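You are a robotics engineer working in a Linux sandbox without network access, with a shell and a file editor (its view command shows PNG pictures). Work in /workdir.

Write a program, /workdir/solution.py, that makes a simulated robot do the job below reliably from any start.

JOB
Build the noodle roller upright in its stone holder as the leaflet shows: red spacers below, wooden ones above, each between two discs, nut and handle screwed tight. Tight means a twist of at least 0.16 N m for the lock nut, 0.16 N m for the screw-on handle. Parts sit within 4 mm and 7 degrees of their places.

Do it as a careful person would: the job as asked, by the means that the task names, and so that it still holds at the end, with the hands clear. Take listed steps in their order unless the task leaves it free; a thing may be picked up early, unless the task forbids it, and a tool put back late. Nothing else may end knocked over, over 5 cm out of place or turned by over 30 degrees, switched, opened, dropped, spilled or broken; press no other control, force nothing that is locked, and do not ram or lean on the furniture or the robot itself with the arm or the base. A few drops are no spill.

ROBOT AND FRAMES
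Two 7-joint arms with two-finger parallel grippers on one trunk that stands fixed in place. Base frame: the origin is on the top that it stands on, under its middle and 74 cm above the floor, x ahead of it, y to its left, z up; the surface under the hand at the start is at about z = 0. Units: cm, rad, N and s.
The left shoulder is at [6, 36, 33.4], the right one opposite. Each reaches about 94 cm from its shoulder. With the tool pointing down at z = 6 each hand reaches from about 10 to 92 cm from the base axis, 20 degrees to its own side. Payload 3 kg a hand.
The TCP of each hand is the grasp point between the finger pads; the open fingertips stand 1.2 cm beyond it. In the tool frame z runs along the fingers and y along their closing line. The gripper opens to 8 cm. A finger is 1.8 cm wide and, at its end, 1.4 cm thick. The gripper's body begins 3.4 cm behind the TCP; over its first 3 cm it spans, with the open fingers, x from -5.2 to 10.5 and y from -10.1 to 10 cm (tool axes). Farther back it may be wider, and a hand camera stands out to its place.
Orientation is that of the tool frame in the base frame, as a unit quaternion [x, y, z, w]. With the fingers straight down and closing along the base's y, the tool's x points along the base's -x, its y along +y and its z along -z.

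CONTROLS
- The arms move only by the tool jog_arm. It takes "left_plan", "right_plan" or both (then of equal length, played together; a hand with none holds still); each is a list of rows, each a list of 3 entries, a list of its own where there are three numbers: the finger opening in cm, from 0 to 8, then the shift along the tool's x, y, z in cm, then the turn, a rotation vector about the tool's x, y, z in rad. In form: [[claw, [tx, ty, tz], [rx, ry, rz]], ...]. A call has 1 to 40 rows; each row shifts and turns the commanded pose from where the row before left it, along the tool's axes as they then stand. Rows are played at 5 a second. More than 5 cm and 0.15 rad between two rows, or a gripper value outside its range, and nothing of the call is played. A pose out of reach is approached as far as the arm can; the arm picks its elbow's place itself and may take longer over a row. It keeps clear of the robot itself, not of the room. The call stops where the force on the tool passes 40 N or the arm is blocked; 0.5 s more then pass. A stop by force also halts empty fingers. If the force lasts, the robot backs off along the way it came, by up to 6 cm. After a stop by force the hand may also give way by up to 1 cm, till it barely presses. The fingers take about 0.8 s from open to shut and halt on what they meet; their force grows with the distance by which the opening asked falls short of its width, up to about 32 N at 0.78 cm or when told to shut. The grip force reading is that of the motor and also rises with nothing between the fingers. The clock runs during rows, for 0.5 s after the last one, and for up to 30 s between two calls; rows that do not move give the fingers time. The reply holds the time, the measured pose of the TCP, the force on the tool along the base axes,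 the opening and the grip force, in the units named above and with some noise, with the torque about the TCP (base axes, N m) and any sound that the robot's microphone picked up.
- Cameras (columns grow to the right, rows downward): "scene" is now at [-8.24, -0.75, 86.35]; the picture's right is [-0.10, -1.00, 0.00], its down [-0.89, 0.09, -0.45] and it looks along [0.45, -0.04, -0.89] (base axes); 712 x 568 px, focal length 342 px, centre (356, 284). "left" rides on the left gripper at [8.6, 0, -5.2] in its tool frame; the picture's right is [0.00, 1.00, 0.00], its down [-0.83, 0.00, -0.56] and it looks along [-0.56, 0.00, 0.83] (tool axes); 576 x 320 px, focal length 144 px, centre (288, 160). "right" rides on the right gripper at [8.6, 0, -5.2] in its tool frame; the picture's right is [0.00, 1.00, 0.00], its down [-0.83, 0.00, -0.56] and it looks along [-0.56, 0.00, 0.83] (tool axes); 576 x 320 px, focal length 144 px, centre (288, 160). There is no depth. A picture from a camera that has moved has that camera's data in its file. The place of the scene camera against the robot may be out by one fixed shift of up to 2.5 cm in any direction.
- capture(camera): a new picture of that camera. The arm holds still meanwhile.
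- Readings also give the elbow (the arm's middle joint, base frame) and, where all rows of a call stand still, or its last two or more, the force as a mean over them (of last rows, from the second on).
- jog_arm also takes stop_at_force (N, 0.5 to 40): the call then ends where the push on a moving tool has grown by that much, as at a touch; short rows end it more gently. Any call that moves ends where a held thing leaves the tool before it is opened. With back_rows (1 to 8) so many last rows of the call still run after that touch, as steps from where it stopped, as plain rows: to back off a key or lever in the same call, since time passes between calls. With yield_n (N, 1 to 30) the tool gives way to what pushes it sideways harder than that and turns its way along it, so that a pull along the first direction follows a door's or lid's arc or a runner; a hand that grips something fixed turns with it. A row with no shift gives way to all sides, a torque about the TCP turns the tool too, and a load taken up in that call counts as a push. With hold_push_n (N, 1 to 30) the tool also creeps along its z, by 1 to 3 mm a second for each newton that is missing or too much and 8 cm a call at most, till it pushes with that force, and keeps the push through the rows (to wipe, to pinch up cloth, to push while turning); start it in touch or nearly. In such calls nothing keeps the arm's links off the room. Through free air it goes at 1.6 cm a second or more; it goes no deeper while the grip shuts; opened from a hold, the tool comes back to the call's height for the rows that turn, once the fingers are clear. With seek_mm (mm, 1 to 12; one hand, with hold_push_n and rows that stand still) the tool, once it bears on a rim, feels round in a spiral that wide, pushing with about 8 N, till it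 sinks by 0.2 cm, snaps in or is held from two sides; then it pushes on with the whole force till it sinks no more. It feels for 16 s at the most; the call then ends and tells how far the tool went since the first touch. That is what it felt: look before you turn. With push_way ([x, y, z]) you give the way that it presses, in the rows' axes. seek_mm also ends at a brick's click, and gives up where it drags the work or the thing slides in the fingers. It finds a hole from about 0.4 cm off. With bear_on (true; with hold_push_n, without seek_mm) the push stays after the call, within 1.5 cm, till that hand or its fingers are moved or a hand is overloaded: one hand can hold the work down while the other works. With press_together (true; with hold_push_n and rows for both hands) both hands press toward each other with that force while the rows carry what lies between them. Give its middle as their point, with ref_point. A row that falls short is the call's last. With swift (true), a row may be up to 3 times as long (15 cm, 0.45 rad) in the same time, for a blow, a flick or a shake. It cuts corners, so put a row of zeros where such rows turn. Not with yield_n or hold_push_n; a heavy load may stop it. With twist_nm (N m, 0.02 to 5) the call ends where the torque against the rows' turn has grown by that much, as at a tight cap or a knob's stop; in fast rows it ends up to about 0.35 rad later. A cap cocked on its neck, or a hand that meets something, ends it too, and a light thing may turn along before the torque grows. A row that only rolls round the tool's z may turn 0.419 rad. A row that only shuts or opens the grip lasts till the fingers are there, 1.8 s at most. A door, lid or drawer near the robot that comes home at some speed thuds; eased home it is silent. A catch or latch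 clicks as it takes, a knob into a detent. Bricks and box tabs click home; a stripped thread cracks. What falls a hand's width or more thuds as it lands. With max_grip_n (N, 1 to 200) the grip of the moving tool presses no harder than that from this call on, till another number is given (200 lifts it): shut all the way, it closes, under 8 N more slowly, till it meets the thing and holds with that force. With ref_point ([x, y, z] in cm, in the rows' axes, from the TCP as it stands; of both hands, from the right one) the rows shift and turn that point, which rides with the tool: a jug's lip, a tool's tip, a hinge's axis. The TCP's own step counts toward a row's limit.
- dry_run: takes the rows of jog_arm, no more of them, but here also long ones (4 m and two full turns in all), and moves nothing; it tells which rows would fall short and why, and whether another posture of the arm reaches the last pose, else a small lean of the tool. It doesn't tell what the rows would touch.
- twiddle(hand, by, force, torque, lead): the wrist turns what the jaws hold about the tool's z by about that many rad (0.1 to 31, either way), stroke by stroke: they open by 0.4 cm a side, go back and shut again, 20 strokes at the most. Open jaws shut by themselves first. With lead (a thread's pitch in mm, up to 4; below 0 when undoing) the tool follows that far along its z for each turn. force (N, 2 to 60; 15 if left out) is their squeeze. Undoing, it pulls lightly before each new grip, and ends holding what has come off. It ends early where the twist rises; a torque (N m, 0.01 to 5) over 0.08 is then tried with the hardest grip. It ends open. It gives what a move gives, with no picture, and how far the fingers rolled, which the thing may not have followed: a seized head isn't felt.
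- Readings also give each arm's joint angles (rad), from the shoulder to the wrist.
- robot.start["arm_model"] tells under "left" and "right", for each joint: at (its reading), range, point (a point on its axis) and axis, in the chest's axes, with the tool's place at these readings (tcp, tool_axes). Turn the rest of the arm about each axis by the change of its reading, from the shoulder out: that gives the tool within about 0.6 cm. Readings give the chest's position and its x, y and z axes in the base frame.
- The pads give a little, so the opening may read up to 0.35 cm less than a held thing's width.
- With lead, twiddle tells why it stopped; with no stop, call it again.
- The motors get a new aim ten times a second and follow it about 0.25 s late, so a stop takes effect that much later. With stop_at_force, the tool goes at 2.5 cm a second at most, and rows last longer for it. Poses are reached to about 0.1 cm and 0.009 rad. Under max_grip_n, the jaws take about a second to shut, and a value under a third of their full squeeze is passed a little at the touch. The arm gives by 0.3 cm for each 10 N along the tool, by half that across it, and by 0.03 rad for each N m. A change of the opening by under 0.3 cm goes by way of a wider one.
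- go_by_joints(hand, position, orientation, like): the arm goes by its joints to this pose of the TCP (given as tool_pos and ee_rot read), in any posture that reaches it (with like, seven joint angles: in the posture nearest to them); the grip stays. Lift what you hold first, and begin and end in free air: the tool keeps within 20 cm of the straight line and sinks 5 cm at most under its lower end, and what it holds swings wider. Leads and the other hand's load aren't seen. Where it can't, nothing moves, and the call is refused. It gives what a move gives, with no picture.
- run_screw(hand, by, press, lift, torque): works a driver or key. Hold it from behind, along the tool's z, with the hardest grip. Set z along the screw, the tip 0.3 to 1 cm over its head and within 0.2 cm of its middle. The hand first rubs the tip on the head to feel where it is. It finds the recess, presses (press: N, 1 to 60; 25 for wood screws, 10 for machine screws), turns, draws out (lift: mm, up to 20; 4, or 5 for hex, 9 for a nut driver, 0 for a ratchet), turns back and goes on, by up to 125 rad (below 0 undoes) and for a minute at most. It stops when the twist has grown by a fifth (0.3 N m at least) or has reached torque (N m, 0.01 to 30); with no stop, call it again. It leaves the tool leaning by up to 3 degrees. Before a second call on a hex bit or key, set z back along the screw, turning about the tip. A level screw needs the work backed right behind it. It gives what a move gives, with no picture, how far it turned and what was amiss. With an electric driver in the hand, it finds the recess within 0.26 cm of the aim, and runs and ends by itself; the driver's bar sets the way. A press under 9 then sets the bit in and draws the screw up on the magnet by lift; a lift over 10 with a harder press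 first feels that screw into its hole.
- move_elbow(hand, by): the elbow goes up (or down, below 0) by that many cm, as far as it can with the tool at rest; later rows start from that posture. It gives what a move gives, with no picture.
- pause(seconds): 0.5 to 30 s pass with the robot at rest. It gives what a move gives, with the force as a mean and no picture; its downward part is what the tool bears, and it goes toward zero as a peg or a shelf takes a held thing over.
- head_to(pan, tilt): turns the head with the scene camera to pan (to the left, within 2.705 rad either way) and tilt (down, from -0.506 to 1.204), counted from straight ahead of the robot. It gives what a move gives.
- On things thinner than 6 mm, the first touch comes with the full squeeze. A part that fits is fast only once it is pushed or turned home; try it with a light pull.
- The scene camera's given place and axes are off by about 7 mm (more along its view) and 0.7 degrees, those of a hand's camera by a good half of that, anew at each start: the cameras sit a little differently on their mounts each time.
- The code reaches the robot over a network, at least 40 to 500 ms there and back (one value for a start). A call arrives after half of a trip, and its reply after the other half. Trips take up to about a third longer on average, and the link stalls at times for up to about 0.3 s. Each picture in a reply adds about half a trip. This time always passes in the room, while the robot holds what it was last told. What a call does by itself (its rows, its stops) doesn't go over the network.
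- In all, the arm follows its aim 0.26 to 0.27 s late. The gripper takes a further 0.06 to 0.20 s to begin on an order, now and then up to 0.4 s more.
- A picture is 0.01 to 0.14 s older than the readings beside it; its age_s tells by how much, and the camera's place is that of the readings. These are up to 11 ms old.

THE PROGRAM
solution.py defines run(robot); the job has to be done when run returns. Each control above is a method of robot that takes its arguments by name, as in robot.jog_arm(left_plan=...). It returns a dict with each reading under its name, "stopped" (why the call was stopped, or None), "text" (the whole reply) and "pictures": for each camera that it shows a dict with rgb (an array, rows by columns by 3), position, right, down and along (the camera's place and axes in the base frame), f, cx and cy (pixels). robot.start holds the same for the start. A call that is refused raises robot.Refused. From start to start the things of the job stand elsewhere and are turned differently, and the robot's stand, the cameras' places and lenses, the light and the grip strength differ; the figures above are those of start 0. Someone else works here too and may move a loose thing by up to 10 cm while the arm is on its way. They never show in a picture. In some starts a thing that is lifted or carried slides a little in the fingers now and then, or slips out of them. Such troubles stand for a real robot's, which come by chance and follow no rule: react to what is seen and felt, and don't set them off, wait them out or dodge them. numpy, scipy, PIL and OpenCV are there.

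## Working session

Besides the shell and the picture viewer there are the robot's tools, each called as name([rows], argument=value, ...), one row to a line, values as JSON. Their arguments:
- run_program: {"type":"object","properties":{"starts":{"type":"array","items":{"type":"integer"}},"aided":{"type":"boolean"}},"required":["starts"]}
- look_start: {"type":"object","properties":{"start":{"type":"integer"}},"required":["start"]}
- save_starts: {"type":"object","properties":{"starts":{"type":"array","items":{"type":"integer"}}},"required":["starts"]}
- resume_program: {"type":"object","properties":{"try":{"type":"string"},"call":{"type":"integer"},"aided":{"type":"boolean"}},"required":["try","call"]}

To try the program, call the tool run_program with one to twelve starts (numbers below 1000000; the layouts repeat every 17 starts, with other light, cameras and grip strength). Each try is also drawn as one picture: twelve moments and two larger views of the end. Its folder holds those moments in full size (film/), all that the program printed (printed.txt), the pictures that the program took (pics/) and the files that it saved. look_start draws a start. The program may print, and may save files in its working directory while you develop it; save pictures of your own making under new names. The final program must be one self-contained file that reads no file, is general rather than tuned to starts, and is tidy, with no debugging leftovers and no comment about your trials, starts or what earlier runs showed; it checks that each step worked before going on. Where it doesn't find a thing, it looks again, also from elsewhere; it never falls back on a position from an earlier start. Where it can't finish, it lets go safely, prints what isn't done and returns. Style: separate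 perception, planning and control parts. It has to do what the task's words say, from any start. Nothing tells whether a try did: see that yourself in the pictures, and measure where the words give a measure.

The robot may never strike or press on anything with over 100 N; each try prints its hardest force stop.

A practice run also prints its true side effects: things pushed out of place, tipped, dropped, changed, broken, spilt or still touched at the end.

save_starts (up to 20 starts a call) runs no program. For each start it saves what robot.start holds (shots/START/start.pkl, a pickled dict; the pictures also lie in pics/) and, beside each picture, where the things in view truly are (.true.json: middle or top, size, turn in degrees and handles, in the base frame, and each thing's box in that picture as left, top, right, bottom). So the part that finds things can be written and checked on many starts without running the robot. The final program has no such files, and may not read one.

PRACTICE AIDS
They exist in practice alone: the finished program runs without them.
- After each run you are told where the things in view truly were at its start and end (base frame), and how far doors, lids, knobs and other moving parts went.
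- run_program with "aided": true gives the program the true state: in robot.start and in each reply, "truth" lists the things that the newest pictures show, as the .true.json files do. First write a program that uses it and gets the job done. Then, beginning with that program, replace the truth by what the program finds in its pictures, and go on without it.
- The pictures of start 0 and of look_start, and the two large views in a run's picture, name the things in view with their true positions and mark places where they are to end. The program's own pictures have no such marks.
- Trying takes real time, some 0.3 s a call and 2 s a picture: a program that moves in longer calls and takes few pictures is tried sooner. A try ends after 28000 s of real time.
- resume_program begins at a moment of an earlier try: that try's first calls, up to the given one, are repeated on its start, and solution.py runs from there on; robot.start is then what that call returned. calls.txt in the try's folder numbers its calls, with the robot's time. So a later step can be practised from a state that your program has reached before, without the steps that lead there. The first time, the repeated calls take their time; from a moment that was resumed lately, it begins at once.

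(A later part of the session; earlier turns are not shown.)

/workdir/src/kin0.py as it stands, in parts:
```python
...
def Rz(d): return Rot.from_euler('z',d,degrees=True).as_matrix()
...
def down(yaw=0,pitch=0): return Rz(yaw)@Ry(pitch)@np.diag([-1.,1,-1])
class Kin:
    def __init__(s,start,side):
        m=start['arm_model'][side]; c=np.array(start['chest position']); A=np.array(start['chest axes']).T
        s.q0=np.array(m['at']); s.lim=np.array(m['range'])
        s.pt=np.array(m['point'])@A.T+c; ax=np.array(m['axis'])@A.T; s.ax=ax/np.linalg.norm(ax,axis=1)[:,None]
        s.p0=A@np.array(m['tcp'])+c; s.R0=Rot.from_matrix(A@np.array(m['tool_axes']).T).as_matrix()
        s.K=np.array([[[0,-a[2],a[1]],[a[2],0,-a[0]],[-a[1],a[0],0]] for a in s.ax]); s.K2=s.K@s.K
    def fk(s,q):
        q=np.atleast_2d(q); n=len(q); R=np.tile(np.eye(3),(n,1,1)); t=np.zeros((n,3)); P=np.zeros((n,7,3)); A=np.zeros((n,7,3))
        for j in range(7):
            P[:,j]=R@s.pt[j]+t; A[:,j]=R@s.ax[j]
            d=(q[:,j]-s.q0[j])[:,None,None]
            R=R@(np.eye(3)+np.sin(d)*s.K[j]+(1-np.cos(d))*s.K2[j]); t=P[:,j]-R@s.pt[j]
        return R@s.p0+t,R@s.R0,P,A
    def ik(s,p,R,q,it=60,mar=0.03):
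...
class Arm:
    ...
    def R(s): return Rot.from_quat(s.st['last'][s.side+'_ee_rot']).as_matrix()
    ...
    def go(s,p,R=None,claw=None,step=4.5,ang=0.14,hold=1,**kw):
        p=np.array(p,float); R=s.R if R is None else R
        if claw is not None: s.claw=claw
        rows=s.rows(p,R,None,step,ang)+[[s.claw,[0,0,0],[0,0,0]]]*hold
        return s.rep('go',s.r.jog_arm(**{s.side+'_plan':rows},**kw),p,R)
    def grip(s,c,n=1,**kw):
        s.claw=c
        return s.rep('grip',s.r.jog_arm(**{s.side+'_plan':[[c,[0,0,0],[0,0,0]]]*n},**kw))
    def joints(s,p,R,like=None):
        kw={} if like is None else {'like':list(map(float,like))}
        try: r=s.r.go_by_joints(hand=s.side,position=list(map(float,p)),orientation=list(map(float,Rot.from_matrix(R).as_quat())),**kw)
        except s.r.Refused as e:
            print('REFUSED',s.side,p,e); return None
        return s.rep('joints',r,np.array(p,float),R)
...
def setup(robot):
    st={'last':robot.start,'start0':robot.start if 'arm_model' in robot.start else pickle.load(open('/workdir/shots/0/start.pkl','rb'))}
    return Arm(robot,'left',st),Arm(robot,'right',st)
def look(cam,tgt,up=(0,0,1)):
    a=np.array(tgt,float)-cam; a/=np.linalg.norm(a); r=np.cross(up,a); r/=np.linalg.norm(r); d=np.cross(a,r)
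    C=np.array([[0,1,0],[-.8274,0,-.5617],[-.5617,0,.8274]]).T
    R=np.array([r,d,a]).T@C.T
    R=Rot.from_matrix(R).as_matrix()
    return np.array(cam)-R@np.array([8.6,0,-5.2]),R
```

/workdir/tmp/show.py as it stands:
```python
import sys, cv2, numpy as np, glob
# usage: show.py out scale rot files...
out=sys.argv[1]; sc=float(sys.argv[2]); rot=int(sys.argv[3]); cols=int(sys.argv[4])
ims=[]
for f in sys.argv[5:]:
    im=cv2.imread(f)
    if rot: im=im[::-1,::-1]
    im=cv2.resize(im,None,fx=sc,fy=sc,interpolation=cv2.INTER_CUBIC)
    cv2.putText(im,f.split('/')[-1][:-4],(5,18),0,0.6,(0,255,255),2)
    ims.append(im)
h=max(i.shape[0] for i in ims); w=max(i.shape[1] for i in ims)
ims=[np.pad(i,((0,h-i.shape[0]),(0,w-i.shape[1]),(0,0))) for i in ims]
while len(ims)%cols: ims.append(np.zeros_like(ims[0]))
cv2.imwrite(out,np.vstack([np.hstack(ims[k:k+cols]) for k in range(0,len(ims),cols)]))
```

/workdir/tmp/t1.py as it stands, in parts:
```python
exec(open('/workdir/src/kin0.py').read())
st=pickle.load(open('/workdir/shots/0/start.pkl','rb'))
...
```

```bash
cd /workdir; cat runs/003_start0/printed.txt | cut -c1-420; ls runs/003_start0/pics/*.png
```

```text
1.5 r go p[ 39.94 -24.78  34.19] err [-0.06  0.22  0.19] [ 0.  -0.1  0. ] q[0.22, -0.61, 0.09, 2.62, 0.05, 1.12, 0.27] F[-0.1, -0.3, 0.1] T[0.01, 0.01, -0.01] w8.0 g0.0  
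3.8 l go p[45.11 26.99 33.94] err [ 0.11 -0.01 -0.06] [0. 0. 0.] q[0.12, -0.46, 0.1, 2.52, 0.05, 1.08, 0.18] F[0.5, 0.2, 0.0] T[0.0, 0.01, 0.02] w8.01 g0.0  
6.1 l go p[35.96  8.04 26.23] err [-0.04  0.04  0.23] [0.1 0.  0. ] q[0.32, -0.35, 0.44, 2.61, 0.19, 0.87, 0.61] F[0.3, -0.1, 0.5] T[0.0, 0.02, 0.02] w8.01 g0.1  
[ 0.2  -0.52  0.36  2.74  1.44  1.01 -2.05]
10.3 r joints p[35.2  -4.91 32.23] err [ 0.03 -0.01  0.04] [-0.   0.   0.1] q[0.23, -0.51, 0.33, 2.74, 1.42, 1.0, -2.05] F[-0.1, -0.7, -0.5] T[0.0, 0.0, 0.02] w8.0 g0.0  
[ 0.25 -0.36  0.41  2.67  1.63  0.99 -2.19]
REFUSED right [34.93988948  0.48088419 31.28684869] it found no way there; nothing moved
12.9 r joints p[35.19 -4.92 32.23] err [ 0.02 -0.02  0.04] [-0.1  0.1  0.1] q[0.23, -0.51, 0.33, 2.74, 1.42, 1.0, -2.05] F[-0.1, -0.3, -0.1] T[-0.03, -0.04, 0.01] w8.0 g0.0  
15.2 l go p[35.92  8.07 25.84] err [-0.08  0.07 -0.16] [-0.1  0.  -0. ] q[0.44, -0.33, 0.32, 2.62, 0.14, 0.85, -0.14] F[0.6, 0.6, 0.4] T[0.02, 0.0, 0.02] w8.01 g0.0  
18.0 l go p[36.01  7.96 25.98] err [ 0.01 -0.04 -0.02] [-0.   0.2  0.2] q[0.55, -0.32, 0.2, 2.61, 0.09, 0.85, -0.88] F[0.1, 0.5, 0.0] T[0.02, -0.02, -0.02] w8.01 g0.1  
22.0 l go p[36.04  7.94 26.08] err [ 0.04 -0.06  0.08] [ 0.   0.  -0.3] q[0.32, -0.35, 0.43, 2.61, 0.19, 0.86, 0.6] F[0.5, -1.0, 0.3] T[0.01, 0.0, -0.03] w8.01 g0.1  
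25.5 l go p[35.99  8.   25.93] err [-0.01  0.   -0.07] [ 0.3 -0.2  0.3] q[0.07, -0.4, 0.69, 2.6, 0.32, 0.88, 2.08] F[-0.9, -0.8, -0.5] T[0.03, -0.03, -0.02] w8.01 g0.1  
28.7 l grip p[36.    8.01 25.93]  q[0.07, -0.4, 0.69, 2.6, 0.32, 0.88, 2.08] F[1.0, 0.2, 0.0] T[-0.03, -0.03, 0.01] w0.02 g25.5  
32.0 l grip p[36.    8.01 25.92]  q[0.07, -0.4, 0.69, 2.6, 0.32, 0.88, 2.08] F[0.8, 0.4, -0.5] T[-0.01, 0.0, 0.01] w2.82 g0.0  
35.1 l grip p[35.99  8.01 25.92]  q[0.07, -0.4, 0.69, 2.6, 0.32, 0.88, 2.08] F[-0.5, -0.4, 0.7] T[-0.03, 0.02, 0.02] w5.17 g0.1  
37.7 l grip p[35.99  8.01 25.91]  q[0.07, -0.4, 0.69, 2.6, 0.32, 0.88, 2.08] F[-0.1, 0.3, 0.8] T[-0.01, -0.03, 0.01] w8.0 g0.0  
41.1 l go p[40.02 25.08 30.01] err [0.02 0.08 0.01] [-0.3 -0.2 -0.3] q[0.23, -0.56, 0.08, 2.71, 0.06, 1.0, 0.26] F[-0.8, 0.9, 0.0] T[0.03, -0.02, -0.01] w8.0 g0.0  
44.9 r joints p[ 40.01 -30.03  29.98] err [ 0.01 -0.03 -0.02] [ 0.   0.1 -0.1] q[-0.17, -0.64, 0.34, 2.73, 0.23, 1.03, -0.01] F[-0.3, 0.8, 0.1] T[0.02, 0.03, 0.03] w8.0 g0.0  
== (22.9, -45.2, 6) 180
dry (22.9, -45.2, 6) right hand would fall short: row 1 (row 1: the arm would meet the robot's body; short by 18.1 cm and 1.71 rad; another posture of the arm reaches the last pose)
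[-0.81  0.17  0.51  2.85  2.63 -0.17  0.2 ]
49.9 r joints p[ 22.87 -45.2    7.96] err [-0.03  0.   -0.04] [ 0.2 -0.1  0. ] q[-1.14, 0.11, 0.76, 2.83, 2.83, -0.24, -0.08] F[-0.7, -0.1, -0.2] T[0.04, 0.01, 0.04] w8.0 g0.0  
51.5 r go p[ 23.04 -45.2    4.5 ] err [0.14 0.   0.  ] [-0.1  0.   0. ] q[-0.54, 0.21, 0.3, 2.86, 2.49, -0.1, 0.4] F[-0.2, 0.2, -0.4] T[0.01, 0.02, -0.01] w8.0 g0.2  
54.1 r go p[ 22.94 -45.22   9.75] err [ 0.04 -0.02 -2.25] [-0.1  0.   0. ] q[-1.74, 0.08, 1.35, 2.83, 2.88, -0.3, -0.14] F[-1.5, 0.1, -0.7] T[-0.02, 0.0, -0.02] w8.0 g0.1  ["right hand out of reach, approached as far as the arm can: row 2 (row 2: the arm would meet the robot's body; short by 2.1 cm and 0.0 rad)"]
58.6 r joints p[ 40.01 -30.04  30.01] err [ 0.01 -0.04  0.01] [ 0.2 -0.1 -0.2] q[-0.17, -0.64, 0.34, 2.73, 0.23, 1.03, -0.02] F[0.5, -0.2, 0.1] T[0.03, 0.01, 0.02] w8.0 g0.1  
== (22.9, -45.2, 6) 90
dry (22.9, -45.2, 6) right hand would fall short: row 1 (row 1: the arm would meet the robot's body; short by 18.4 cm and 0.873 rad; another posture of the arm reaches the last pose)
[ 0.    0.17 -0.8   2.9  -2.35 -0.17 -0.  ]
63.9 r joints p[ 22.88 -45.19   8.01] err [-0.02  0.01  0.01] [ 0.2 -0.   0.2] q[0.39, 0.14, -1.1, 2.86, -2.61, -0.25, 0.35] F[-0.7, 0.2, 0.1] T[0.04, -0.04, -0.02] w8.0 g0.0  
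65.9 r go p[ 22.87 -45.2    4.39] err [-0.03  0.   -0.11] [-0.2  0.   0. ] q[-0.57, 0.18, -0.29, 2.94, -2.19, -0.06, -0.24] F[0.1, -0.3, 0.4] T[-0.04, -0.05, -0.03] w8.0 g0.0  
68.8 r go p[ 22.84 -45.09   9.62] err [-0.06  0.11 -2.38] [-0.2  0.   0. ] q[0.8, 0.09, -1.42, 2.84, -2.82, -0.3, 0.65] F[0.3, 1.4, 0.3] T[0.0, -0.02, -0.01] w8.0 g0.1  ["right hand out of reach, approached as far as the arm can: row 2 (row 2: the arm would meet the robot's body; short by 2.4 cm and 0.0 rad)"]
73.9 r joints p[ 39.97 -29.99  30.02] err [-0.03  0.01  0.02] [ 0.   0.  -0.2] q[-0.17, -0.64, 0.34, 2.73, 0.23, 1.03, -0.01] F[0.1, 0.8, -0.5] T[-0.05, 0.0, 0.01] w8.0 g0.1  
== (22.9, -45.2, 6) 0
dry (22.9, -45.2, 6) right hand would fall short: row 1 (row 1: the arm would meet the robot's body; short by 18.0 cm and 0.0 rad; another posture of the arm reaches the last pose)
[-0.76  0.17  0.44  2.84  2.71 -0.17 -3.04]
79.7 r joints p[ 22.86 -45.17   8.02] err [-0.04  0.03  0.02] [-0.2  0.   0.1] q[-1.19, 0.11, 0.84, 2.84, 2.77, -0.24, -3.14] F[0.3, 0.7, 0.2] T[-0.06, -0.04, 0.01] w8.0 g0.0  
81.3 r go p[ 22.92 -45.34   4.52] err [ 0.02 -0.14  0.02] [ 0.3 -0.1 -0.1] q[-0.61, 0.2, 0.38, 2.87, 2.42, -0.1, -2.66] F[-0.2, -0.4, 0.2] T[-0.02, 0.01, -0.02] w8.0 g0.1  
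84.4 r go p[ 22.99 -45.11  12.05] err [0.09 0.09 0.05] [0. 0. 0.] q[-2.42, 0.16, 2.07, 2.85, 2.76, -0.39, -3.13] F[-0.1, -0.4, 0.2] T[0.0, 0.0, 0.01] w8.0 g0.1  
90.2 r joints p[ 40.04 -29.97  30.03] err [0.04 0.03 0.03] [ 0.3 -0.1  0.2] q[-0.17, -0.64, 0.33, 2.73, 0.23, 1.03, -0.02] F[0.9, 0.0, -0.5] T[-0.02, 0.03, 0.05] w8.0 g0.0  
== (24.3, -37.1, 6) 180
dry (24.3, -37.1, 6) right hand would fall short: row 1 (row 1: the arm would meet the robot's body; short by 14.8 cm and 1.571 rad; another posture of the arm reaches the last pose)
[ 0.26  0.15 -0.54  2.88 -2.61 -0.15 -0.8 ]
95.9 r joints p[ 24.26 -37.14   7.99] err [-0.04 -0.04 -0.01] [-0.1  0.1 -0.1] q[0.58, 0.09, -0.75, 2.86, -2.87, -0.23, -0.44] F[0.9, 0.3, -0.8] T[0.0, 0.0, 0.0] w8.0 g0.1  
97.5 r go p[ 24.4  -36.94   4.53] err [0.1  0.16 0.03] [-0.1 -0.2  0.1] q[-0.04, 0.19, -0.27, 2.89, -2.52, -0.08, -0.93] F[0.3, 1.3, -0.3] T[0.0, -0.04, 0.02] w8.0 g0.0  
100.0 r go p[ 24.17 -37.1    9.  ] err [-0.13  0.   -3.  ] [ 0.1 -0.  -0.1] q[1.05, 0.07, -1.22, 2.86, -2.88, -0.26, -0.43] F[-1.0, 0.5, -0.7] T[-0.02, -0.03, 0.02] w8.0 g0.1  ["right hand out of reach, approached as far as the arm can: row 2 (row 2: the arm would meet the robot's body; short by 3.0 cm and 0.0 rad)"]
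105.2 r joints p[ 40.03 -29.99  30.02] err [0.03 0.01 0.02] [ 0.  -0.3 -0.1] q[-0.17, -0.64, 0.33, 2.73, 0.23, 1.03, -0.01] F[-0.7, -0.1, -0.1] T[0.01, -0.01, -0.01] w8.0 g0.1  
== (24.3, -37.1, 6) 90
dry (24.3, -37.1, 6) right hand would fall short: row 1 (row 1: the arm would meet the robot's body; short by 15.0 cm and 0.803 rad; no clear posture reaches the last pose from here; it does with the tool turned by [0.0, 0.524, 0.0] rad about the base axes)
[ 0.44  0.15 -0.81  2.94 -2.34 -0.15  0.41]
REFUSED right [ 24.3 -37.1   8. ] it found no way there; nothing moved
== (24.3, -37.1, 6) 0
dry (24.3, -37.1, 6) right hand would fall short: row 1 (row 1: the arm would meet the robot's body; short by 14.7 cm and 0.0 rad; no clear posture reaches the last pose from here; it does with the tool turned by [0.0, 0.524, 0.0] rad about the base axes)
[-0.49  0.15  0.71  2.91  2.44 -0.15 -2.24]
REFUSED right [ 24.3 -37.1   8. ] it found no way there; nothing moved
== (19.7, -37.8, 6) 180
dry (19.7, -37.8, 6) right hand would fall short: row 1 (row 1: the arm would meet the robot's body; short by 18.7 cm and 1.815 rad; no clear posture reaches the last pose from here; it does with the tool turned by [-0.367, 0.367, 0.0] rad about the base axes)
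[-0.28  0.08  0.34  2.98  2.83 -0.09  0.36]
REFUSED right [ 19.7 -37.8   8. ] it found no way there; nothing moved
== (19.7, -37.8, 6) 90
dry (19.7, -37.8, 6) right hand would fall short: row 1 (row 1: the arm would meet the robot's body; short by 19.0 cm and 0.908 rad; no clear posture reaches the last pose from here)
[-0.28  0.08  0.34  2.98  2.83 -0.09  1.93]
REFUSED right [ 19.7 -37.8   8. ] it found no way there; nothing moved
== (19.7, -37.8, 6) 0
dry (19.7, -37.8, 6) right hand would fall short: row 1 (row 1: the arm would meet the robot's body; short by 18.8 cm and 0.0 rad; no clear posture reaches the last pose from here)
no ik (19.7, -37.8, 6)
None
== (25.7, -29, 6) 180
dry (25.7, -29, 6) right hand would fall short: row 1 (row 1: the arm would meet the robot's body; short by 10.7 cm and 1.204 rad; another posture of the arm reaches the last pose)
[-0.23  0.21  0.85  2.87  2.28 -0.21  1.46]
113.4 r joints p[ 25.6  -29.01   7.95] err [-0.1  -0.01 -0.05] [0.  0.2 0. ] q[-0.52, 0.19, 1.08, 2.83, 2.52, -0.28, 1.15] F[0.0, -1.2, 0.3] T[0.01, 0.0, 0.04] w8.0 g0.0  
115.2 r go p[ 25.76 -28.9    4.64] err [0.06 0.1  0.14] [0. 0. 0.] q[0.12, 0.21, 0.55, 2.88, 2.16, -0.13, 1.63] F[0.0, -0.5, 0.3] T[-0.01, -0.01, -0.01] w8.0 g0.1  
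117.8 r go p[ 25.64 -28.92  12.03] err [-0.06  0.08  0.03] [-0.  -0.1  0. ] q[-1.31, 0.19, 1.82, 2.81, 2.67, -0.42, 0.95] F[-0.2, 0.0, 0.7] T[0.01, 0.01, 0.03] w8.0 g0.1  
122.2 r joints p[ 40.01 -30.02  29.99] err [ 0.01 -0.02 -0.01] [-0.2  0.   0. ] q[-0.17, -0.64, 0.34, 2.73, 0.23, 1.03, -0.01] F[0.2, 0.4, -0.1] T[0.02, 0.03, 0.02] w8.0 g0.1  
== (25.7, -29, 6) 90
dry (25.7, -29, 6) right hand would fall short: row 1 (row 1: the arm would meet the robot's body; short by 10.8 cm and 0.611 rad; another posture of the arm reaches the last pose)
[ 0.76  0.2  -0.65  2.82 -2.49 -0.2   1.05]
127.5 r joints p[ 25.68 -29.02   8.02] err [-0.02 -0.02  0.02] [ 0.2 -0.2  0. ] q[1.1, 0.16, -0.94, 2.81, -2.62, -0.26, 1.23] F[-0.2, -0.3, 0.2] T[-0.02, -0.02, 0.0] w8.0 g0.1  
129.1 r go p[ 25.73 -29.03   4.48] err [ 0.03 -0.03 -0.02] [-0.3  0.3  0. ] q[0.56, 0.23, -0.5, 2.85, -2.29, -0.14, 0.79] F[-0.1, 0.2, -0.6] T[0.04, -0.01, -0.06] w8.0 g0.1  
131.9 r go p[ 25.61 -29.05  12.  ] err [-0.09 -0.05  0.  ] [0.2 0.1 0.2] q[2.1, 0.11, -1.87, 2.79, -2.86, -0.4, 1.54] F[-0.3, 0.3, 0.1] T[0.01, 0.0, -0.01] w8.0 g0.2  
137.2 r joints p[ 40.   -30.    29.98] err [ 0.    0.   -0.02] [-0.1  0.  -0.1] q[-0.17, -0.64, 0.34, 2.73, 0.23, 1.03, -0.01] F[0.3, 0.4, 0.8] T[0.0, -0.02, 0.0] w8.0 g0.0  
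== (25.7, -29, 6) 0
dry (25.7, -29, 6) right hand would fall short: row 1 (row 1: the arm would meet the robot's body; short by 10.6 cm and 0.0 rad; another posture of the arm reaches the last pose)
[-0.05  0.2   0.61  2.81  2.53 -0.2  -1.99]
141.9 r joints p[ 25.67 -28.96   8.02] err [-0.03  0.04  0.02] [ 0.1  0.1 -0.1] q[-0.46, 0.17, 0.99, 2.81, 2.6, -0.28, -2.1] F[-0.1, -0.7, 0.0] T[-0.01, -0.01, 0.02] w8.0 g0.0  
143.4 r go p[ 25.71 -29.04   4.54] err [ 0.01 -0.04  0.04] [-0.1  0.   0.2] q[0.17, 0.22, 0.48, 2.87, 2.24, -0.13, -1.61] F[-1.6, 0.8, -0.1] T[0.01, -0.04, -0.01] w8.0 g0.0  
146.2 r go p[ 25.75 -28.91  11.93] err [ 0.05  0.09 -0.07] [ 0.  -0.1  0. ] q[-1.37, 0.11, 1.82, 2.79, 2.87, -0.39, -2.44] F[0.1, 0.0, -0.3] T[-0.04, 0.05, -0.04] w8.0 g0.1  
150.8 r joints p[ 39.99 -29.98  30.02] err [-0.01  0.02  0.02] [-0.1  0.2  0.2] q[-0.17, -0.64, 0.34, 2.73, 0.23, 1.04, -0.02] F[0.2, 0.3, 0.8] T[0.0, 0.0, 0.0] w8.0 g0.2  
real 136.40331983566284
runs/003_start0/pics/000_left.png
runs/003_start0/pics/000_right.png
runs/003_start0/pics/000_scene.png
runs/003_start0/pics/006_right.png
runs/003_start0/pics/009_right.png
runs/003_start0/pics/012_right.png
runs/003_start0/pics/015_right.png
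runs/003_start0/pics/019_right.png
runs/003_start0/pics/021_right.png
runs/003_start0/pics/022_left.png
runs/003_start0/pics/025_right.png
runs/003_start0/pics/026_left.png
runs/003_start0/pics/028_left.png
runs/003_start0/pics/038_scene.png
runs/003_start0/pics/046_scene.png
runs/003_start0/pics/054_scene.png
runs/003_start0/pics/062_scene.png
runs/003_start0/pics/079_scene.png
runs/003_start0/pics/087_scene.png
runs/003_start0/pics/094_scene.png
```

```bash
cd /workdir; P=runs/003_start0/pics; python3 tmp/show.py tmp/a.png 1.4 1 2 $P/006_right.png $P/012_right.png $P/015_right.png $P/019_right.png $P/021_right.png $P/022_left.png $P/026_left.png $P/028_left.png
```

```text
(no output)
```

View /workdir/tmp/a.png

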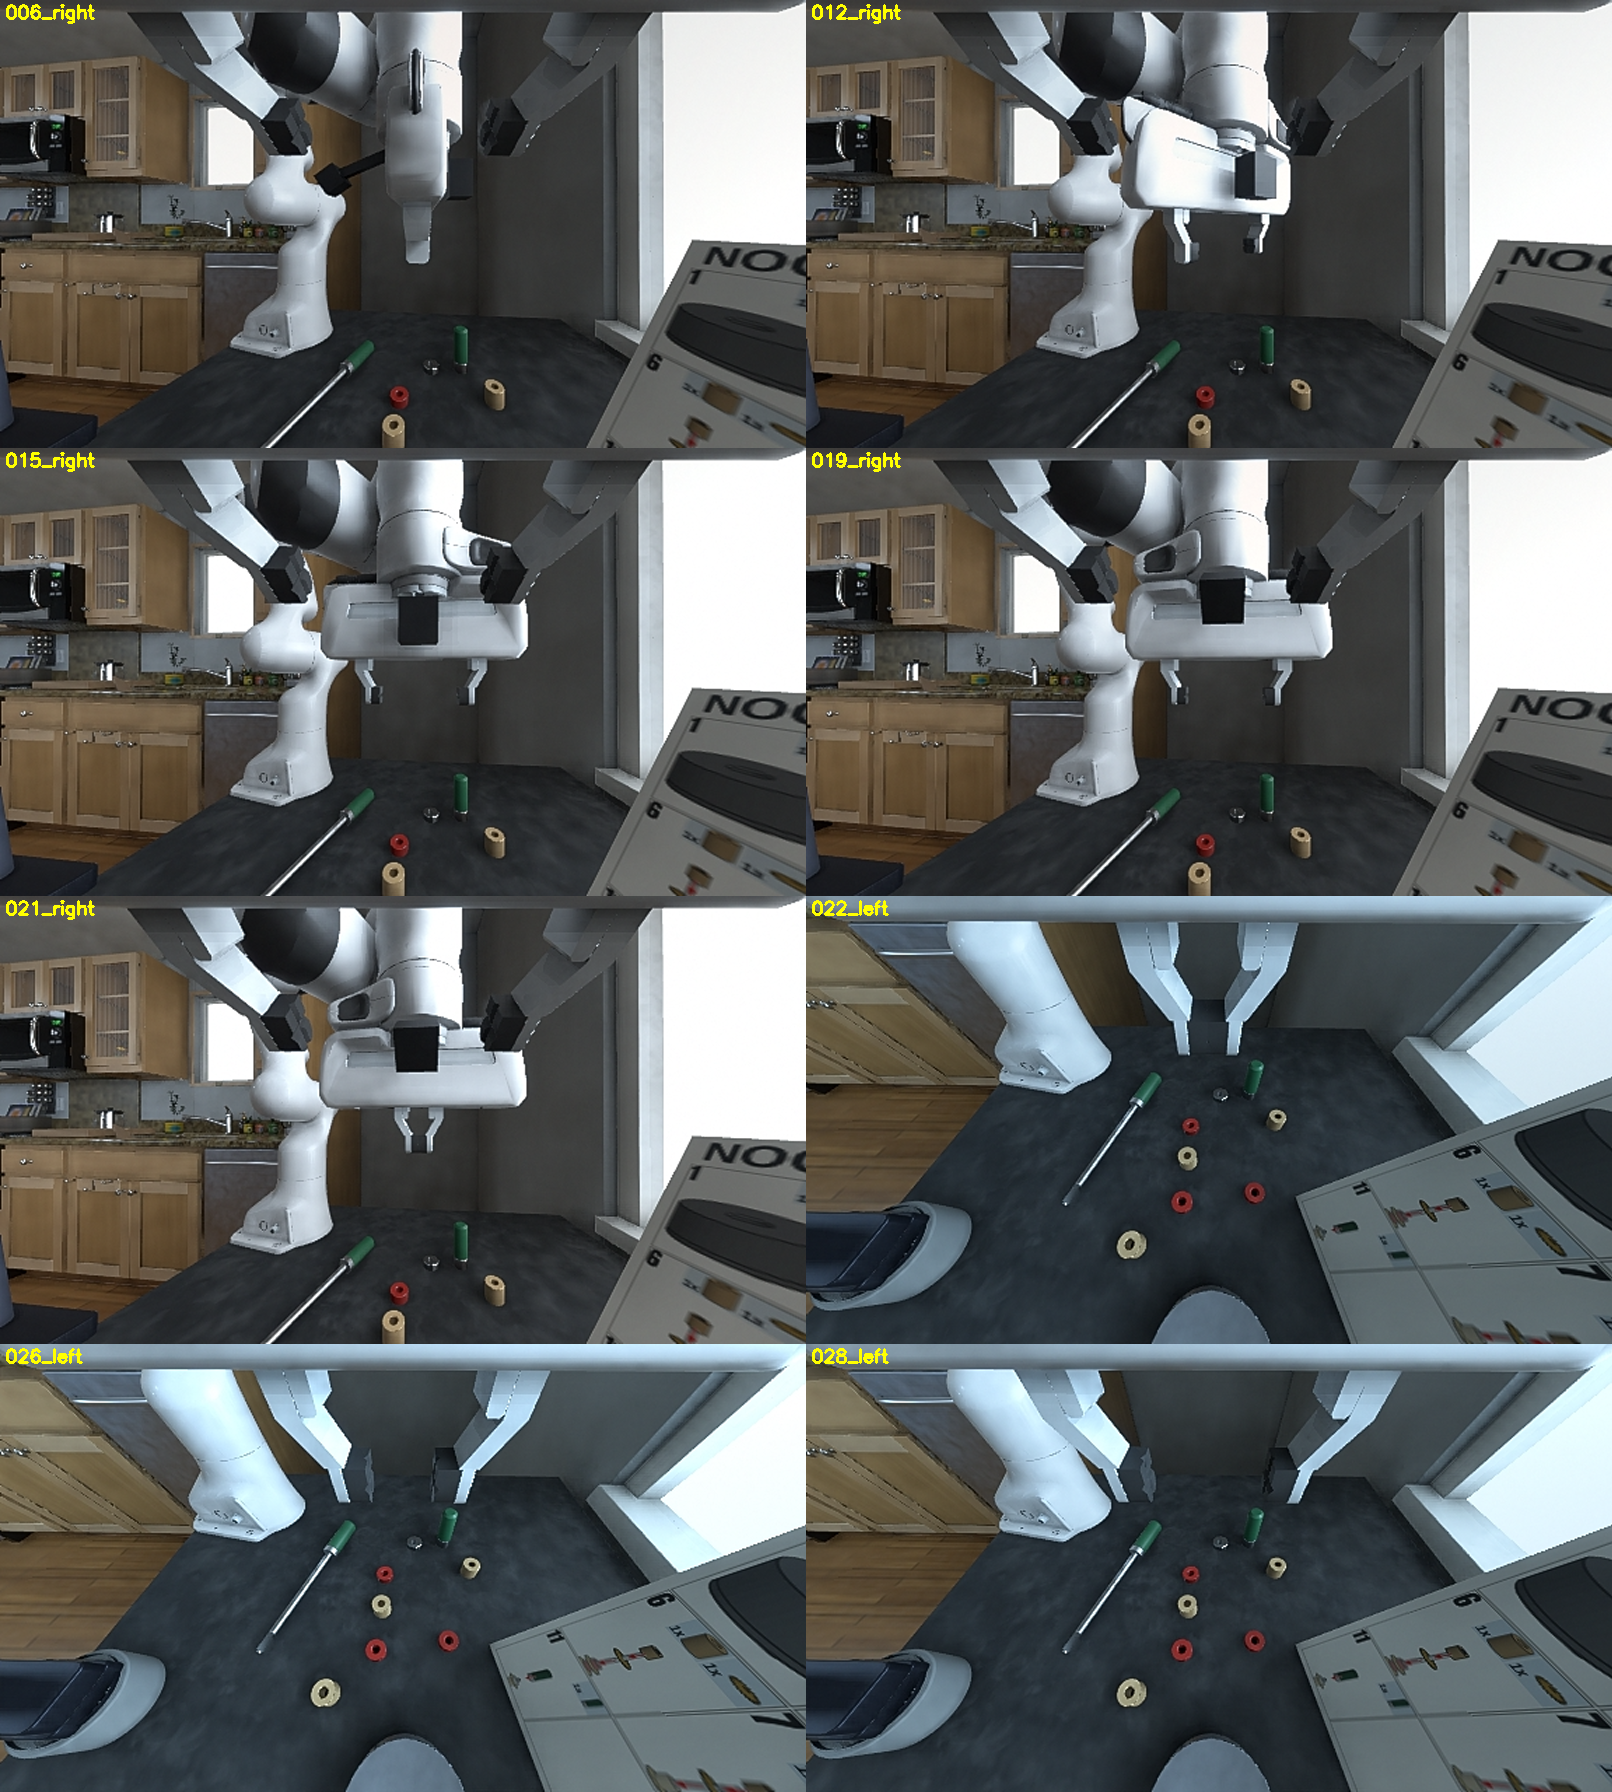

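```bash
cd /workdir; cat > tmp/t2.py <<'E'
exec(open('/workdir/src/kin0.py').read())
import json
def rect(f,p,R,ax,rng1,rng2,off=0,sc=25):
    im=cv2.imread(f+'.png'); c=json.load(open(f+'.json'))
    u=np.arange(rng1[0],rng1[1],1/sc); v=np.arange(rng2[0],rng2[1],1/sc)
    U,V=np.meshgrid(u,v)
    X=p+U[...,None]*R[:,ax]+V[...,None]*R[:,2]+off*R[:,1-ax]-np.array(c['position'])
    z=X@c['along']; mx=(c['cx']+c['f']*(X@c['right'])/z-.5).astype('f4'); my=(c['cy']+c['f']*(X@c['down'])/z-.5).astype('f4')
    o=cv2.remap(im,mx,my,cv2.INTER_CUBIC); o=np.clip(o*1.3,0,255).astype('u1')
    for a in range(rng1[0],rng1[1],2):
        x=int((a-rng1[0])*sc); o[:,x]=(0,255,255) if a==0 else (0,120,0); cv2.putText(o,str(a),(x+2,12),0,.4,(0,255,255))
    for a in range(rng2[0],rng2[1],2):
        x=int((a-rng2[0])*sc); o[x]=(0,255,255) if a==0 else (0,120,0); cv2.putText(o,str(a),(2,x+12),0,.4,(0,255,255))
    return o
P='runs/003_start0/pics/'
a=rect(P+'006_right',np.array([35.96,8.04,26.23]),down(0),0,(-10,14),(-24,4))
b=rect(P+'015_right',np.array([36.01,7.96,25.98]),down(-90),1,(-14,14),(-24,4),off=-1)
cv2.imwrite('tmp/a.png',np.hstack([a,b]))
E
python3 tmp/t2.py
```

```text
(no output)
```

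View /workdir/tmp/a.png

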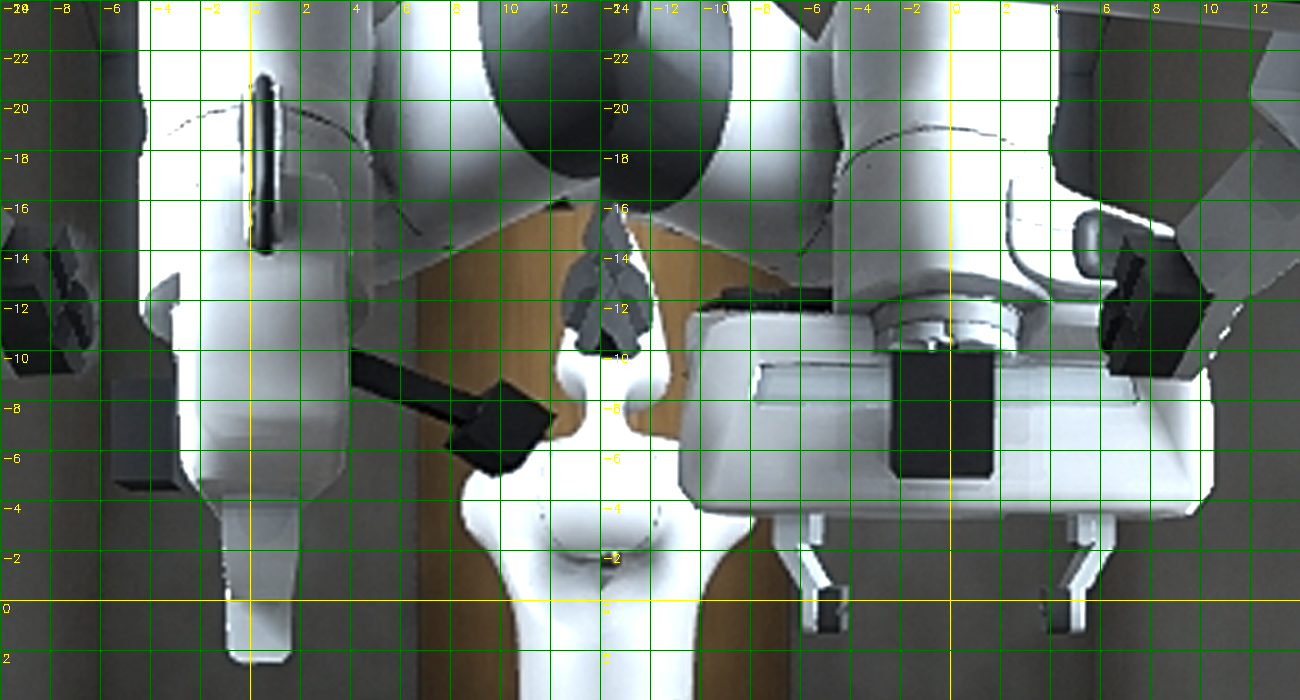

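```bash
cd /workdir; cat >> src/kin0.py <<'E'
def best(arm,p,R,n=200,near=0.05,f=None):
    k=arm.k; rng=np.random.default_rng(0)
    q,ok=k.ik(np.array(p,float),R,np.vstack([arm.q,rng.uniform(k.lim[:,0],k.lim[:,1],(n,7))]))
    q=q[ok]
    if f is not None: q=q[f(q)]
    if not len(q): print('no ik',p); return None
    m=np.minimum(q-k.lim[:,0],k.lim[:,1]-q).min(1).clip(0,0.4)-near*np.abs(q-arm.q).sum(1)
    return q[np.argmax(m)]
def side(az,pitch=0):
    return down(az,-90+pitch)@Rz(180)
def truth(r,names=None):
    for t in r.get('truth',[]):
        if names is None or any(n in t['name'] for n in names): print('   ',t['name'],t['centre'],t['yaw'],t['tilt'],{k:v for k,v in t.items() if k not in('name','centre','yaw','tilt','size','foot_top_z')} or '')
E
cat > tmp/t3.py <<'E'
exec(open('/workdir/src/kin0.py').read())
import json
st=pickle.load(open('/workdir/shots/0/start.pkl','rb'))
print(np.round(side(-90),2))
k=Kin(st,'left'); rng=np.random.default_rng(0)
for az in (0,-20,-40,-60,-75,-90,-110):
    q,ok=k.ik(np.array([36,-8,16.]),side(az),rng.uniform(k.lim[:,0],k.lim[:,1],(300,7)))
    q=q[ok]; m=np.minimum(q-k.lim[:,0],k.lim[:,1]-q).min(1); o=np.argsort(-m)[:3]
    np.set_printoptions(suppress=True,linewidth=200)
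    print(az,len(q)); print(np.round(np.c_[q[o],m[o],k.fk(q[o])[2][:,3],k.fk(q[o])[2][:,4]],2) if len(q) else '')
# holder position from picture 017
c=json.load(open('runs/002_start0/pics/017_right.json')); im=cv2.imread('runs/002_start0/pics/017_right.png')
def bp(c,u,v,z):
    d=np.array(c['along'])+(u-c['cx'])/c['f']*np.array(c['right'])+(v-c['cy'])/c['f']*np.array(c['down']); return np.array(c['position'])+d*(z-c['position'][2])/d[2]
s=1.6*1820/1844
for x,y in [(457,187),(457,231),(427,208),(487,208),(457,146),(457,309),(345,228),(566,228)]: print(bp(c,576-x/s,320-y/s,5))
E
python3 tmp/t3.py
```

```text
[[ 0. -1.  0.]
 [-0. -0. -1.]
 [ 1.  0. -0.]]
0 95
[[ 2.12  0.65 -0.78  2.33 -1.55  1.12 -0.3   0.71 -1.42 12.65 55.01 15.3  -5.41 24.4 ]
 [ 1.77  0.52 -0.43  2.33 -1.67  1.32 -0.31  0.71  4.91 13.62 57.17 15.3  -5.35 24.39]
 [ 1.73  0.51 -0.39  2.33 -1.68  1.34 -0.31  0.71  5.5  13.73 57.29 15.3  -5.33 24.38]]
-20 134
[[ -0.61  -1.09   1.93   2.42  -1.87   0.6    0.18   0.62 -13.65  12.83  45.42  16.    -2.42  24.65]
 [ -0.67  -0.96   1.99   2.43  -1.91   0.72   0.13   0.6  -11.07  12.82  48.85  16.15  -2.01  24.72]
 [ -0.7   -0.91   2.01   2.44  -1.92   0.76   0.12   0.6  -10.09  12.86  49.92  16.2   -1.88  24.74]]
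-40 67
[[ -0.61  -1.12   1.97   2.51  -2.42   0.81   0.69   0.44 -14.1   12.71  44.41  16.55   1.02  22.8 ]
 [  2.44   0.93  -1.13   2.53  -2.44   0.93   0.54   0.42 -10.26  12.64  49.43  17.22   1.83  23.54]
 [ -0.74  -0.86   2.04   2.54  -2.45   0.98   0.49   0.41  -8.54  12.78  51.2   17.5    2.15  23.78]]
-60 32
[[-0.68  1.41  1.17  2.54  2.59  0.89 -1.1   0.28 35.49 49.92 35.21 32.45 13.86 19.95]
 [-0.65  1.34  1.17  2.55  2.59  0.93 -1.04  0.27 35.71 48.91 37.54 32.22 13.72 20.45]
 [-0.58  1.18  1.16  2.57  2.62  1.01 -0.9   0.24 35.64 46.36 42.39 31.63 13.38 21.44]]
-75 106
[[-0.63  1.2   1.2   2.47  2.34  0.69 -0.69  0.52 35.26 47.7  41.98 36.04 13.44 22.79]
 [-0.58  1.09  1.18  2.49  2.34  0.77 -0.6   0.52 34.83 45.9  45.12 35.45 13.28 23.25]
 [-0.58  1.08  1.18  2.49  2.34  0.77 -0.59  0.52 34.78 45.73 45.4  35.4  13.27 23.29]]
-90 123
[[-0.58  1.09  1.2   2.43  1.92  0.61 -0.22  0.61 34.7  45.76 45.54 37.93 12.7  24.58]
 [-0.52  0.95  1.15  2.44  1.95  0.74 -0.16  0.6  33.72 43.25 49.08 37.44 12.7  24.68]
 [-0.48  0.87  1.1   2.45  1.97  0.81 -0.13  0.59 32.94 41.59 51.   37.14 12.7  24.72]]
-110 105
[[-0.23  0.68  0.84  2.34  1.56  1.07  0.28  0.7  30.87 35.47 54.57 40.79 12.29 24.46]
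 [-0.26  0.7   0.87  2.34  1.54  1.04  0.28  0.7  31.27 36.24 54.09 40.79 12.29 24.46]
 [-0.28  0.72  0.89  2.34  1.53  1.02  0.28  0.7  31.49 36.67 53.81 40.78 12.29 24.45]]
[38.46129593 -8.26819106  5.        ]
[35.03207281 -8.24552562  5.        ]
[36.6895893  -6.57702128  5.        ]
[36.70146789 -9.93891846  5.        ]
[42.83973481 -8.29713033  5.        ]
[30.84211385 -8.2178321   5.        ]
[35.21881709 -2.39180983  5.        ]
[ 35.25107657 -13.97907112   5.        ]
```

```bash
cd /workdir; cat src/kin0.py > solution.py; cat >> solution.py <<'E'
def run(robot):
    L,Rr=setup(robot)
    def cap(c,n=None):
        r=robot.capture(camera=c); truth(r,n or ['zz']); return r
    Rr.go([42,-35,34],down())
    L.go([40,22,30],down())
    d=np.array([np.cos(np.radians(237)),np.sin(np.radians(237)),0])
    g=np.array([20.4,18,0])+d*2.0
    R=down(57)
    L.joints(g+[0,0,12],R,best(L,g+[0,0,12],R)); cap('left')
    L.go(g+[0,0,5],R,claw=3.5); cap('left')
    L.go(g+[0,0,1.4],R,step=1.5,stop_at_force=10)
    L.grip(0,3); cap('left',['spindle'])
    L.go(g+[0,0,8],R); cap('left',['spindle'])
    L.go([30,15,30],R); 
    H=np.array([36.75,-8.2,0]); R=side(-90)
    L.joints(H+[0,6,26],R,[-0.58,1.09,1.2,2.43,1.92,0.61,-0.22]); cap('left',['spindle'])
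    p,Rc=look(np.array([34,-34,18.]),[36.7,-8,12]); Rr.joints(p,Rc,best(Rr,p,Rc)); 
    L.go(H+[0,0,21.5],R); cap('right',['spindle','holder']); cap('left')
    L.go(H+[0,0,14],R,step=1.5,stop_at_force=6); cap('right',['spindle','holder'])
    L.grip(0,3)
    L.grip(3,3); cap('right',['spindle','holder']); cap('left'); cap('scene',['spindle','holder'])
    L.go(L.p+[0,6,0],R); cap('left'); cap('right',['spindle','holder'])
E
```

```text
(no output)
```

run_program(starts=[0], aided=true)

```text
start 0: the program ran to its end; ended at 43 s after 28 calls; force stops 0; side effects: none; picture: runs/004_start0/film.png
truly, at the start (base frame, cm): roller spindle middle [20.4, 18.0, 1.0], turned 147.0 degrees; fluted disc middle [27.0, -20.9, 2.2], turned -100.0 degrees; short spacer middle [32.3, 6.1, 0.6], turned 79.0 degrees; fluted disc middle [25.7, -29.0, 2.2], turned -100.0 degrees; short spacer middle [32.7, 18.7, 0.6], turned -86.0 degrees; fluted disc middle [24.3, -37.1, 2.2], turned -100.0 degrees; short spacer middle [42.6, 7.5, 0.6], turned -32.0 degrees; fluted disc middle [22.9, -45.2, 2.2], turned -100.0 degrees; long spacer middle [32.7, 12.5, 1.3], turned 170.0 degrees; fluted disc middle [34.2, -26.3, 2.2], turned -100.0 degrees; long spacer middle [26.7, 0.9, 1.3], turned -89.0 degrees; fluted disc middle [32.8, -34.4, 2.2], turned -100.0 degrees; long spacer middle [47.7, 20.0, 1.3], turned -71.0 degrees; fluted disc middle [31.5, -42.5, 2.2], turned -100.0 degrees; lock nut middle [38.0, 26.3, 0.6], turned -79.0 degrees; screw-on handle middle [43.8, 26.9, 4.0], turned -82.0 degrees
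truly, at the end (base frame, cm): roller spindle middle [36.5, -8.5, 14.2], turned -101.0 degrees; fluted disc middle [27.0, -20.9, 2.2], turned -100.0 degrees; short spacer middle [32.3, 6.1, 0.6], turned 79.0 degrees; fluted disc middle [25.7, -29.0, 2.2], turned -100.0 degrees; short spacer middle [32.7, 18.7, 0.6], turned -86.0 degrees; fluted disc middle [24.3, -37.1, 2.2], turned -100.0 degrees; short spacer middle [42.6, 7.5, 0.6], turned -32.0 degrees; fluted disc middle [22.9, -45.2, 2.2], turned -100.0 degrees; long spacer middle [32.7, 12.5, 1.3], turned 170.0 degrees; fluted disc middle [34.2, -26.3, 2.2], turned -100.0 degrees; long spacer middle [26.7, 0.9, 1.3], turned -89.0 degrees; fluted disc middle [32.8, -34.4, 2.2], turned -100.0 degrees; long spacer middle [47.7, 20.0, 1.3], turned -71.0 degrees; fluted disc middle [31.5, -42.5, 2.2], turned -100.0 degrees; lock nut middle [38.0, 26.3, 0.6], turned -79.0 degrees; screw-on handle middle [43.8, 26.9, 4.0], turned -82.0 degrees
0.3] T[-0.01, 0.02, 0.01] w3.48 g0.1  
14.9 l grip p[19.28 16.31  1.49]  q[1.15, 0.35, 0.13, 2.78, 2.13, -0.05, 0.13] F[-1.0, -0.2, 1.2] T[0.06, -0.04, 0.05] w0.95 g32.1  
    roller spindle [20.3, 17.9, 1.0] 135.0 93 
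17.4 l go p[19.21 16.36  7.98] err [-0.1   0.04 -0.02] [-0.1  0.1 -0. ] q[0.04, 0.3, 1.18, 2.79, 2.28, -0.36, -0.12] F[0.5, -1.0, -1.5] T[-0.09, 0.06, -0.03] w0.95 g32.3  
    roller spindle [20.2, 18.0, 7.5] 137.0 92 
19.6 l go p[23.07 15.61 16.19] err [ -6.93   0.61 -13.81] [-0.1 -0.3 -0.1] q[-0.74, 0.16, 1.71, 2.61, 2.85, -0.57, -0.92] F[-0.6, 0.4, -1.3] T[-0.08, 0.08, -0.03] w0.95 g32.1  ['left hand out of reach, approached as far as the arm can: row 3 (row 3: joint 5, 6 at its end (1 is at the shoulder); short by 3.3 cm and 0.0 rad)']
23.8 l joints p[36.81 -2.21 26.  ] err [ 0.06 -0.01  0.  ] [-0.  -0.2 -0. ] q[-0.98, 0.74, 1.56, 2.62, 1.88, 0.71, 0.13] F[0.7, 0.9, -1.9] T[-0.02, -0.01, 0.01] w0.95 g32.2  
    roller spindle [36.8, -2.7, 24.1] -101.0 2 
28.6 r joints p[ 35.04 -24.23  20.05] err [ 0.02 -0.02  0.  ] [ 0.   0.  -0.1] q[-0.23, -0.53, 0.35, 3.0, 1.25, 0.98, -2.31] F[-0.5, -0.4, 0.6] T[-0.02, -0.01, 0.01] w8.0 g0.1  
30.0 l go p[36.79 -8.29 21.51] err [ 0.04 -0.09  0.01] [-0.   0.2 -0.2] q[-0.6, 0.8, 1.29, 2.47, 2.0, 0.74, -0.03] F[0.1, -0.6, -2.0] T[0.01, 0.0, 0.0] w0.95 g32.2  
    roller spindle [36.8, -8.8, 19.6] -101.0 2 
34.5 l go p[36.69 -8.3  16.13] err [-0.06 -0.1   2.13] [-0.2  0.2  0.2] q[-0.48, 0.9, 1.12, 2.43, 1.96, 0.78, -0.13] F[-0.3, -0.6, 0.2] T[-0.04, 0.1, 0.0] w0.95 g31.8 stopped in row 5 (left hand): the force on the tool changed by as much as was asked; the commanded pose now lies on the row's line, as far along as the tool got ["stopped in row 5 (left hand): the force on the tool changed by as much as was asked; the commanded pose now lies on the row's line, as far along as the tool got"]
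    roller spindle [36.7, -8.8, 14.2] -101.0 2 
36.6 l grip p[36.68 -8.3  16.13]  q[-0.48, 0.9, 1.12, 2.43, 1.96, 0.78, -0.13] F[-1.3, -0.4, 0.4] T[-0.03, 0.09, 0.02] w0.95 g31.9  
38.5 l grip p[36.68 -8.3  16.13]  q[-0.48, 0.9, 1.12, 2.43, 1.96, 0.78, -0.13] F[-0.3, 0.4, 0.1] T[-0.02, 0.02, 0.01] w3.03 g0.1  
    roller spindle [36.5, -8.5, 14.2] -101.0 0 
    roller spindle [36.5, -8.5, 14.2] -101.0 0 
41.5 l go p[36.63 -2.21 16.29] err [-0.05  0.09  0.16] [-0.  -0.2 -0.2] q[-0.67, 0.82, 1.13, 2.55, 1.83, 0.84, -0.06] F[-0.2, 0.2, -0.4] T[0.01, 0.02, -0.01] w3.03 g0.2  
    roller spindle [36.5, -8.5, 14.2] -101.0 0
```

```bash
cd /workdir; P=$(ls -d runs/* | tail -1)/pics;  python3 tmp/show.py tmp/a.png 1.1 1 3 $(ls $P/*[lt].png | tail -n +3) 2>&1 | tail -1;  python3 tmp/show.py tmp/a.png 1.1 1 3 $(ls $P/*t.png | tail -n +3)
```

```text
(no output)
```

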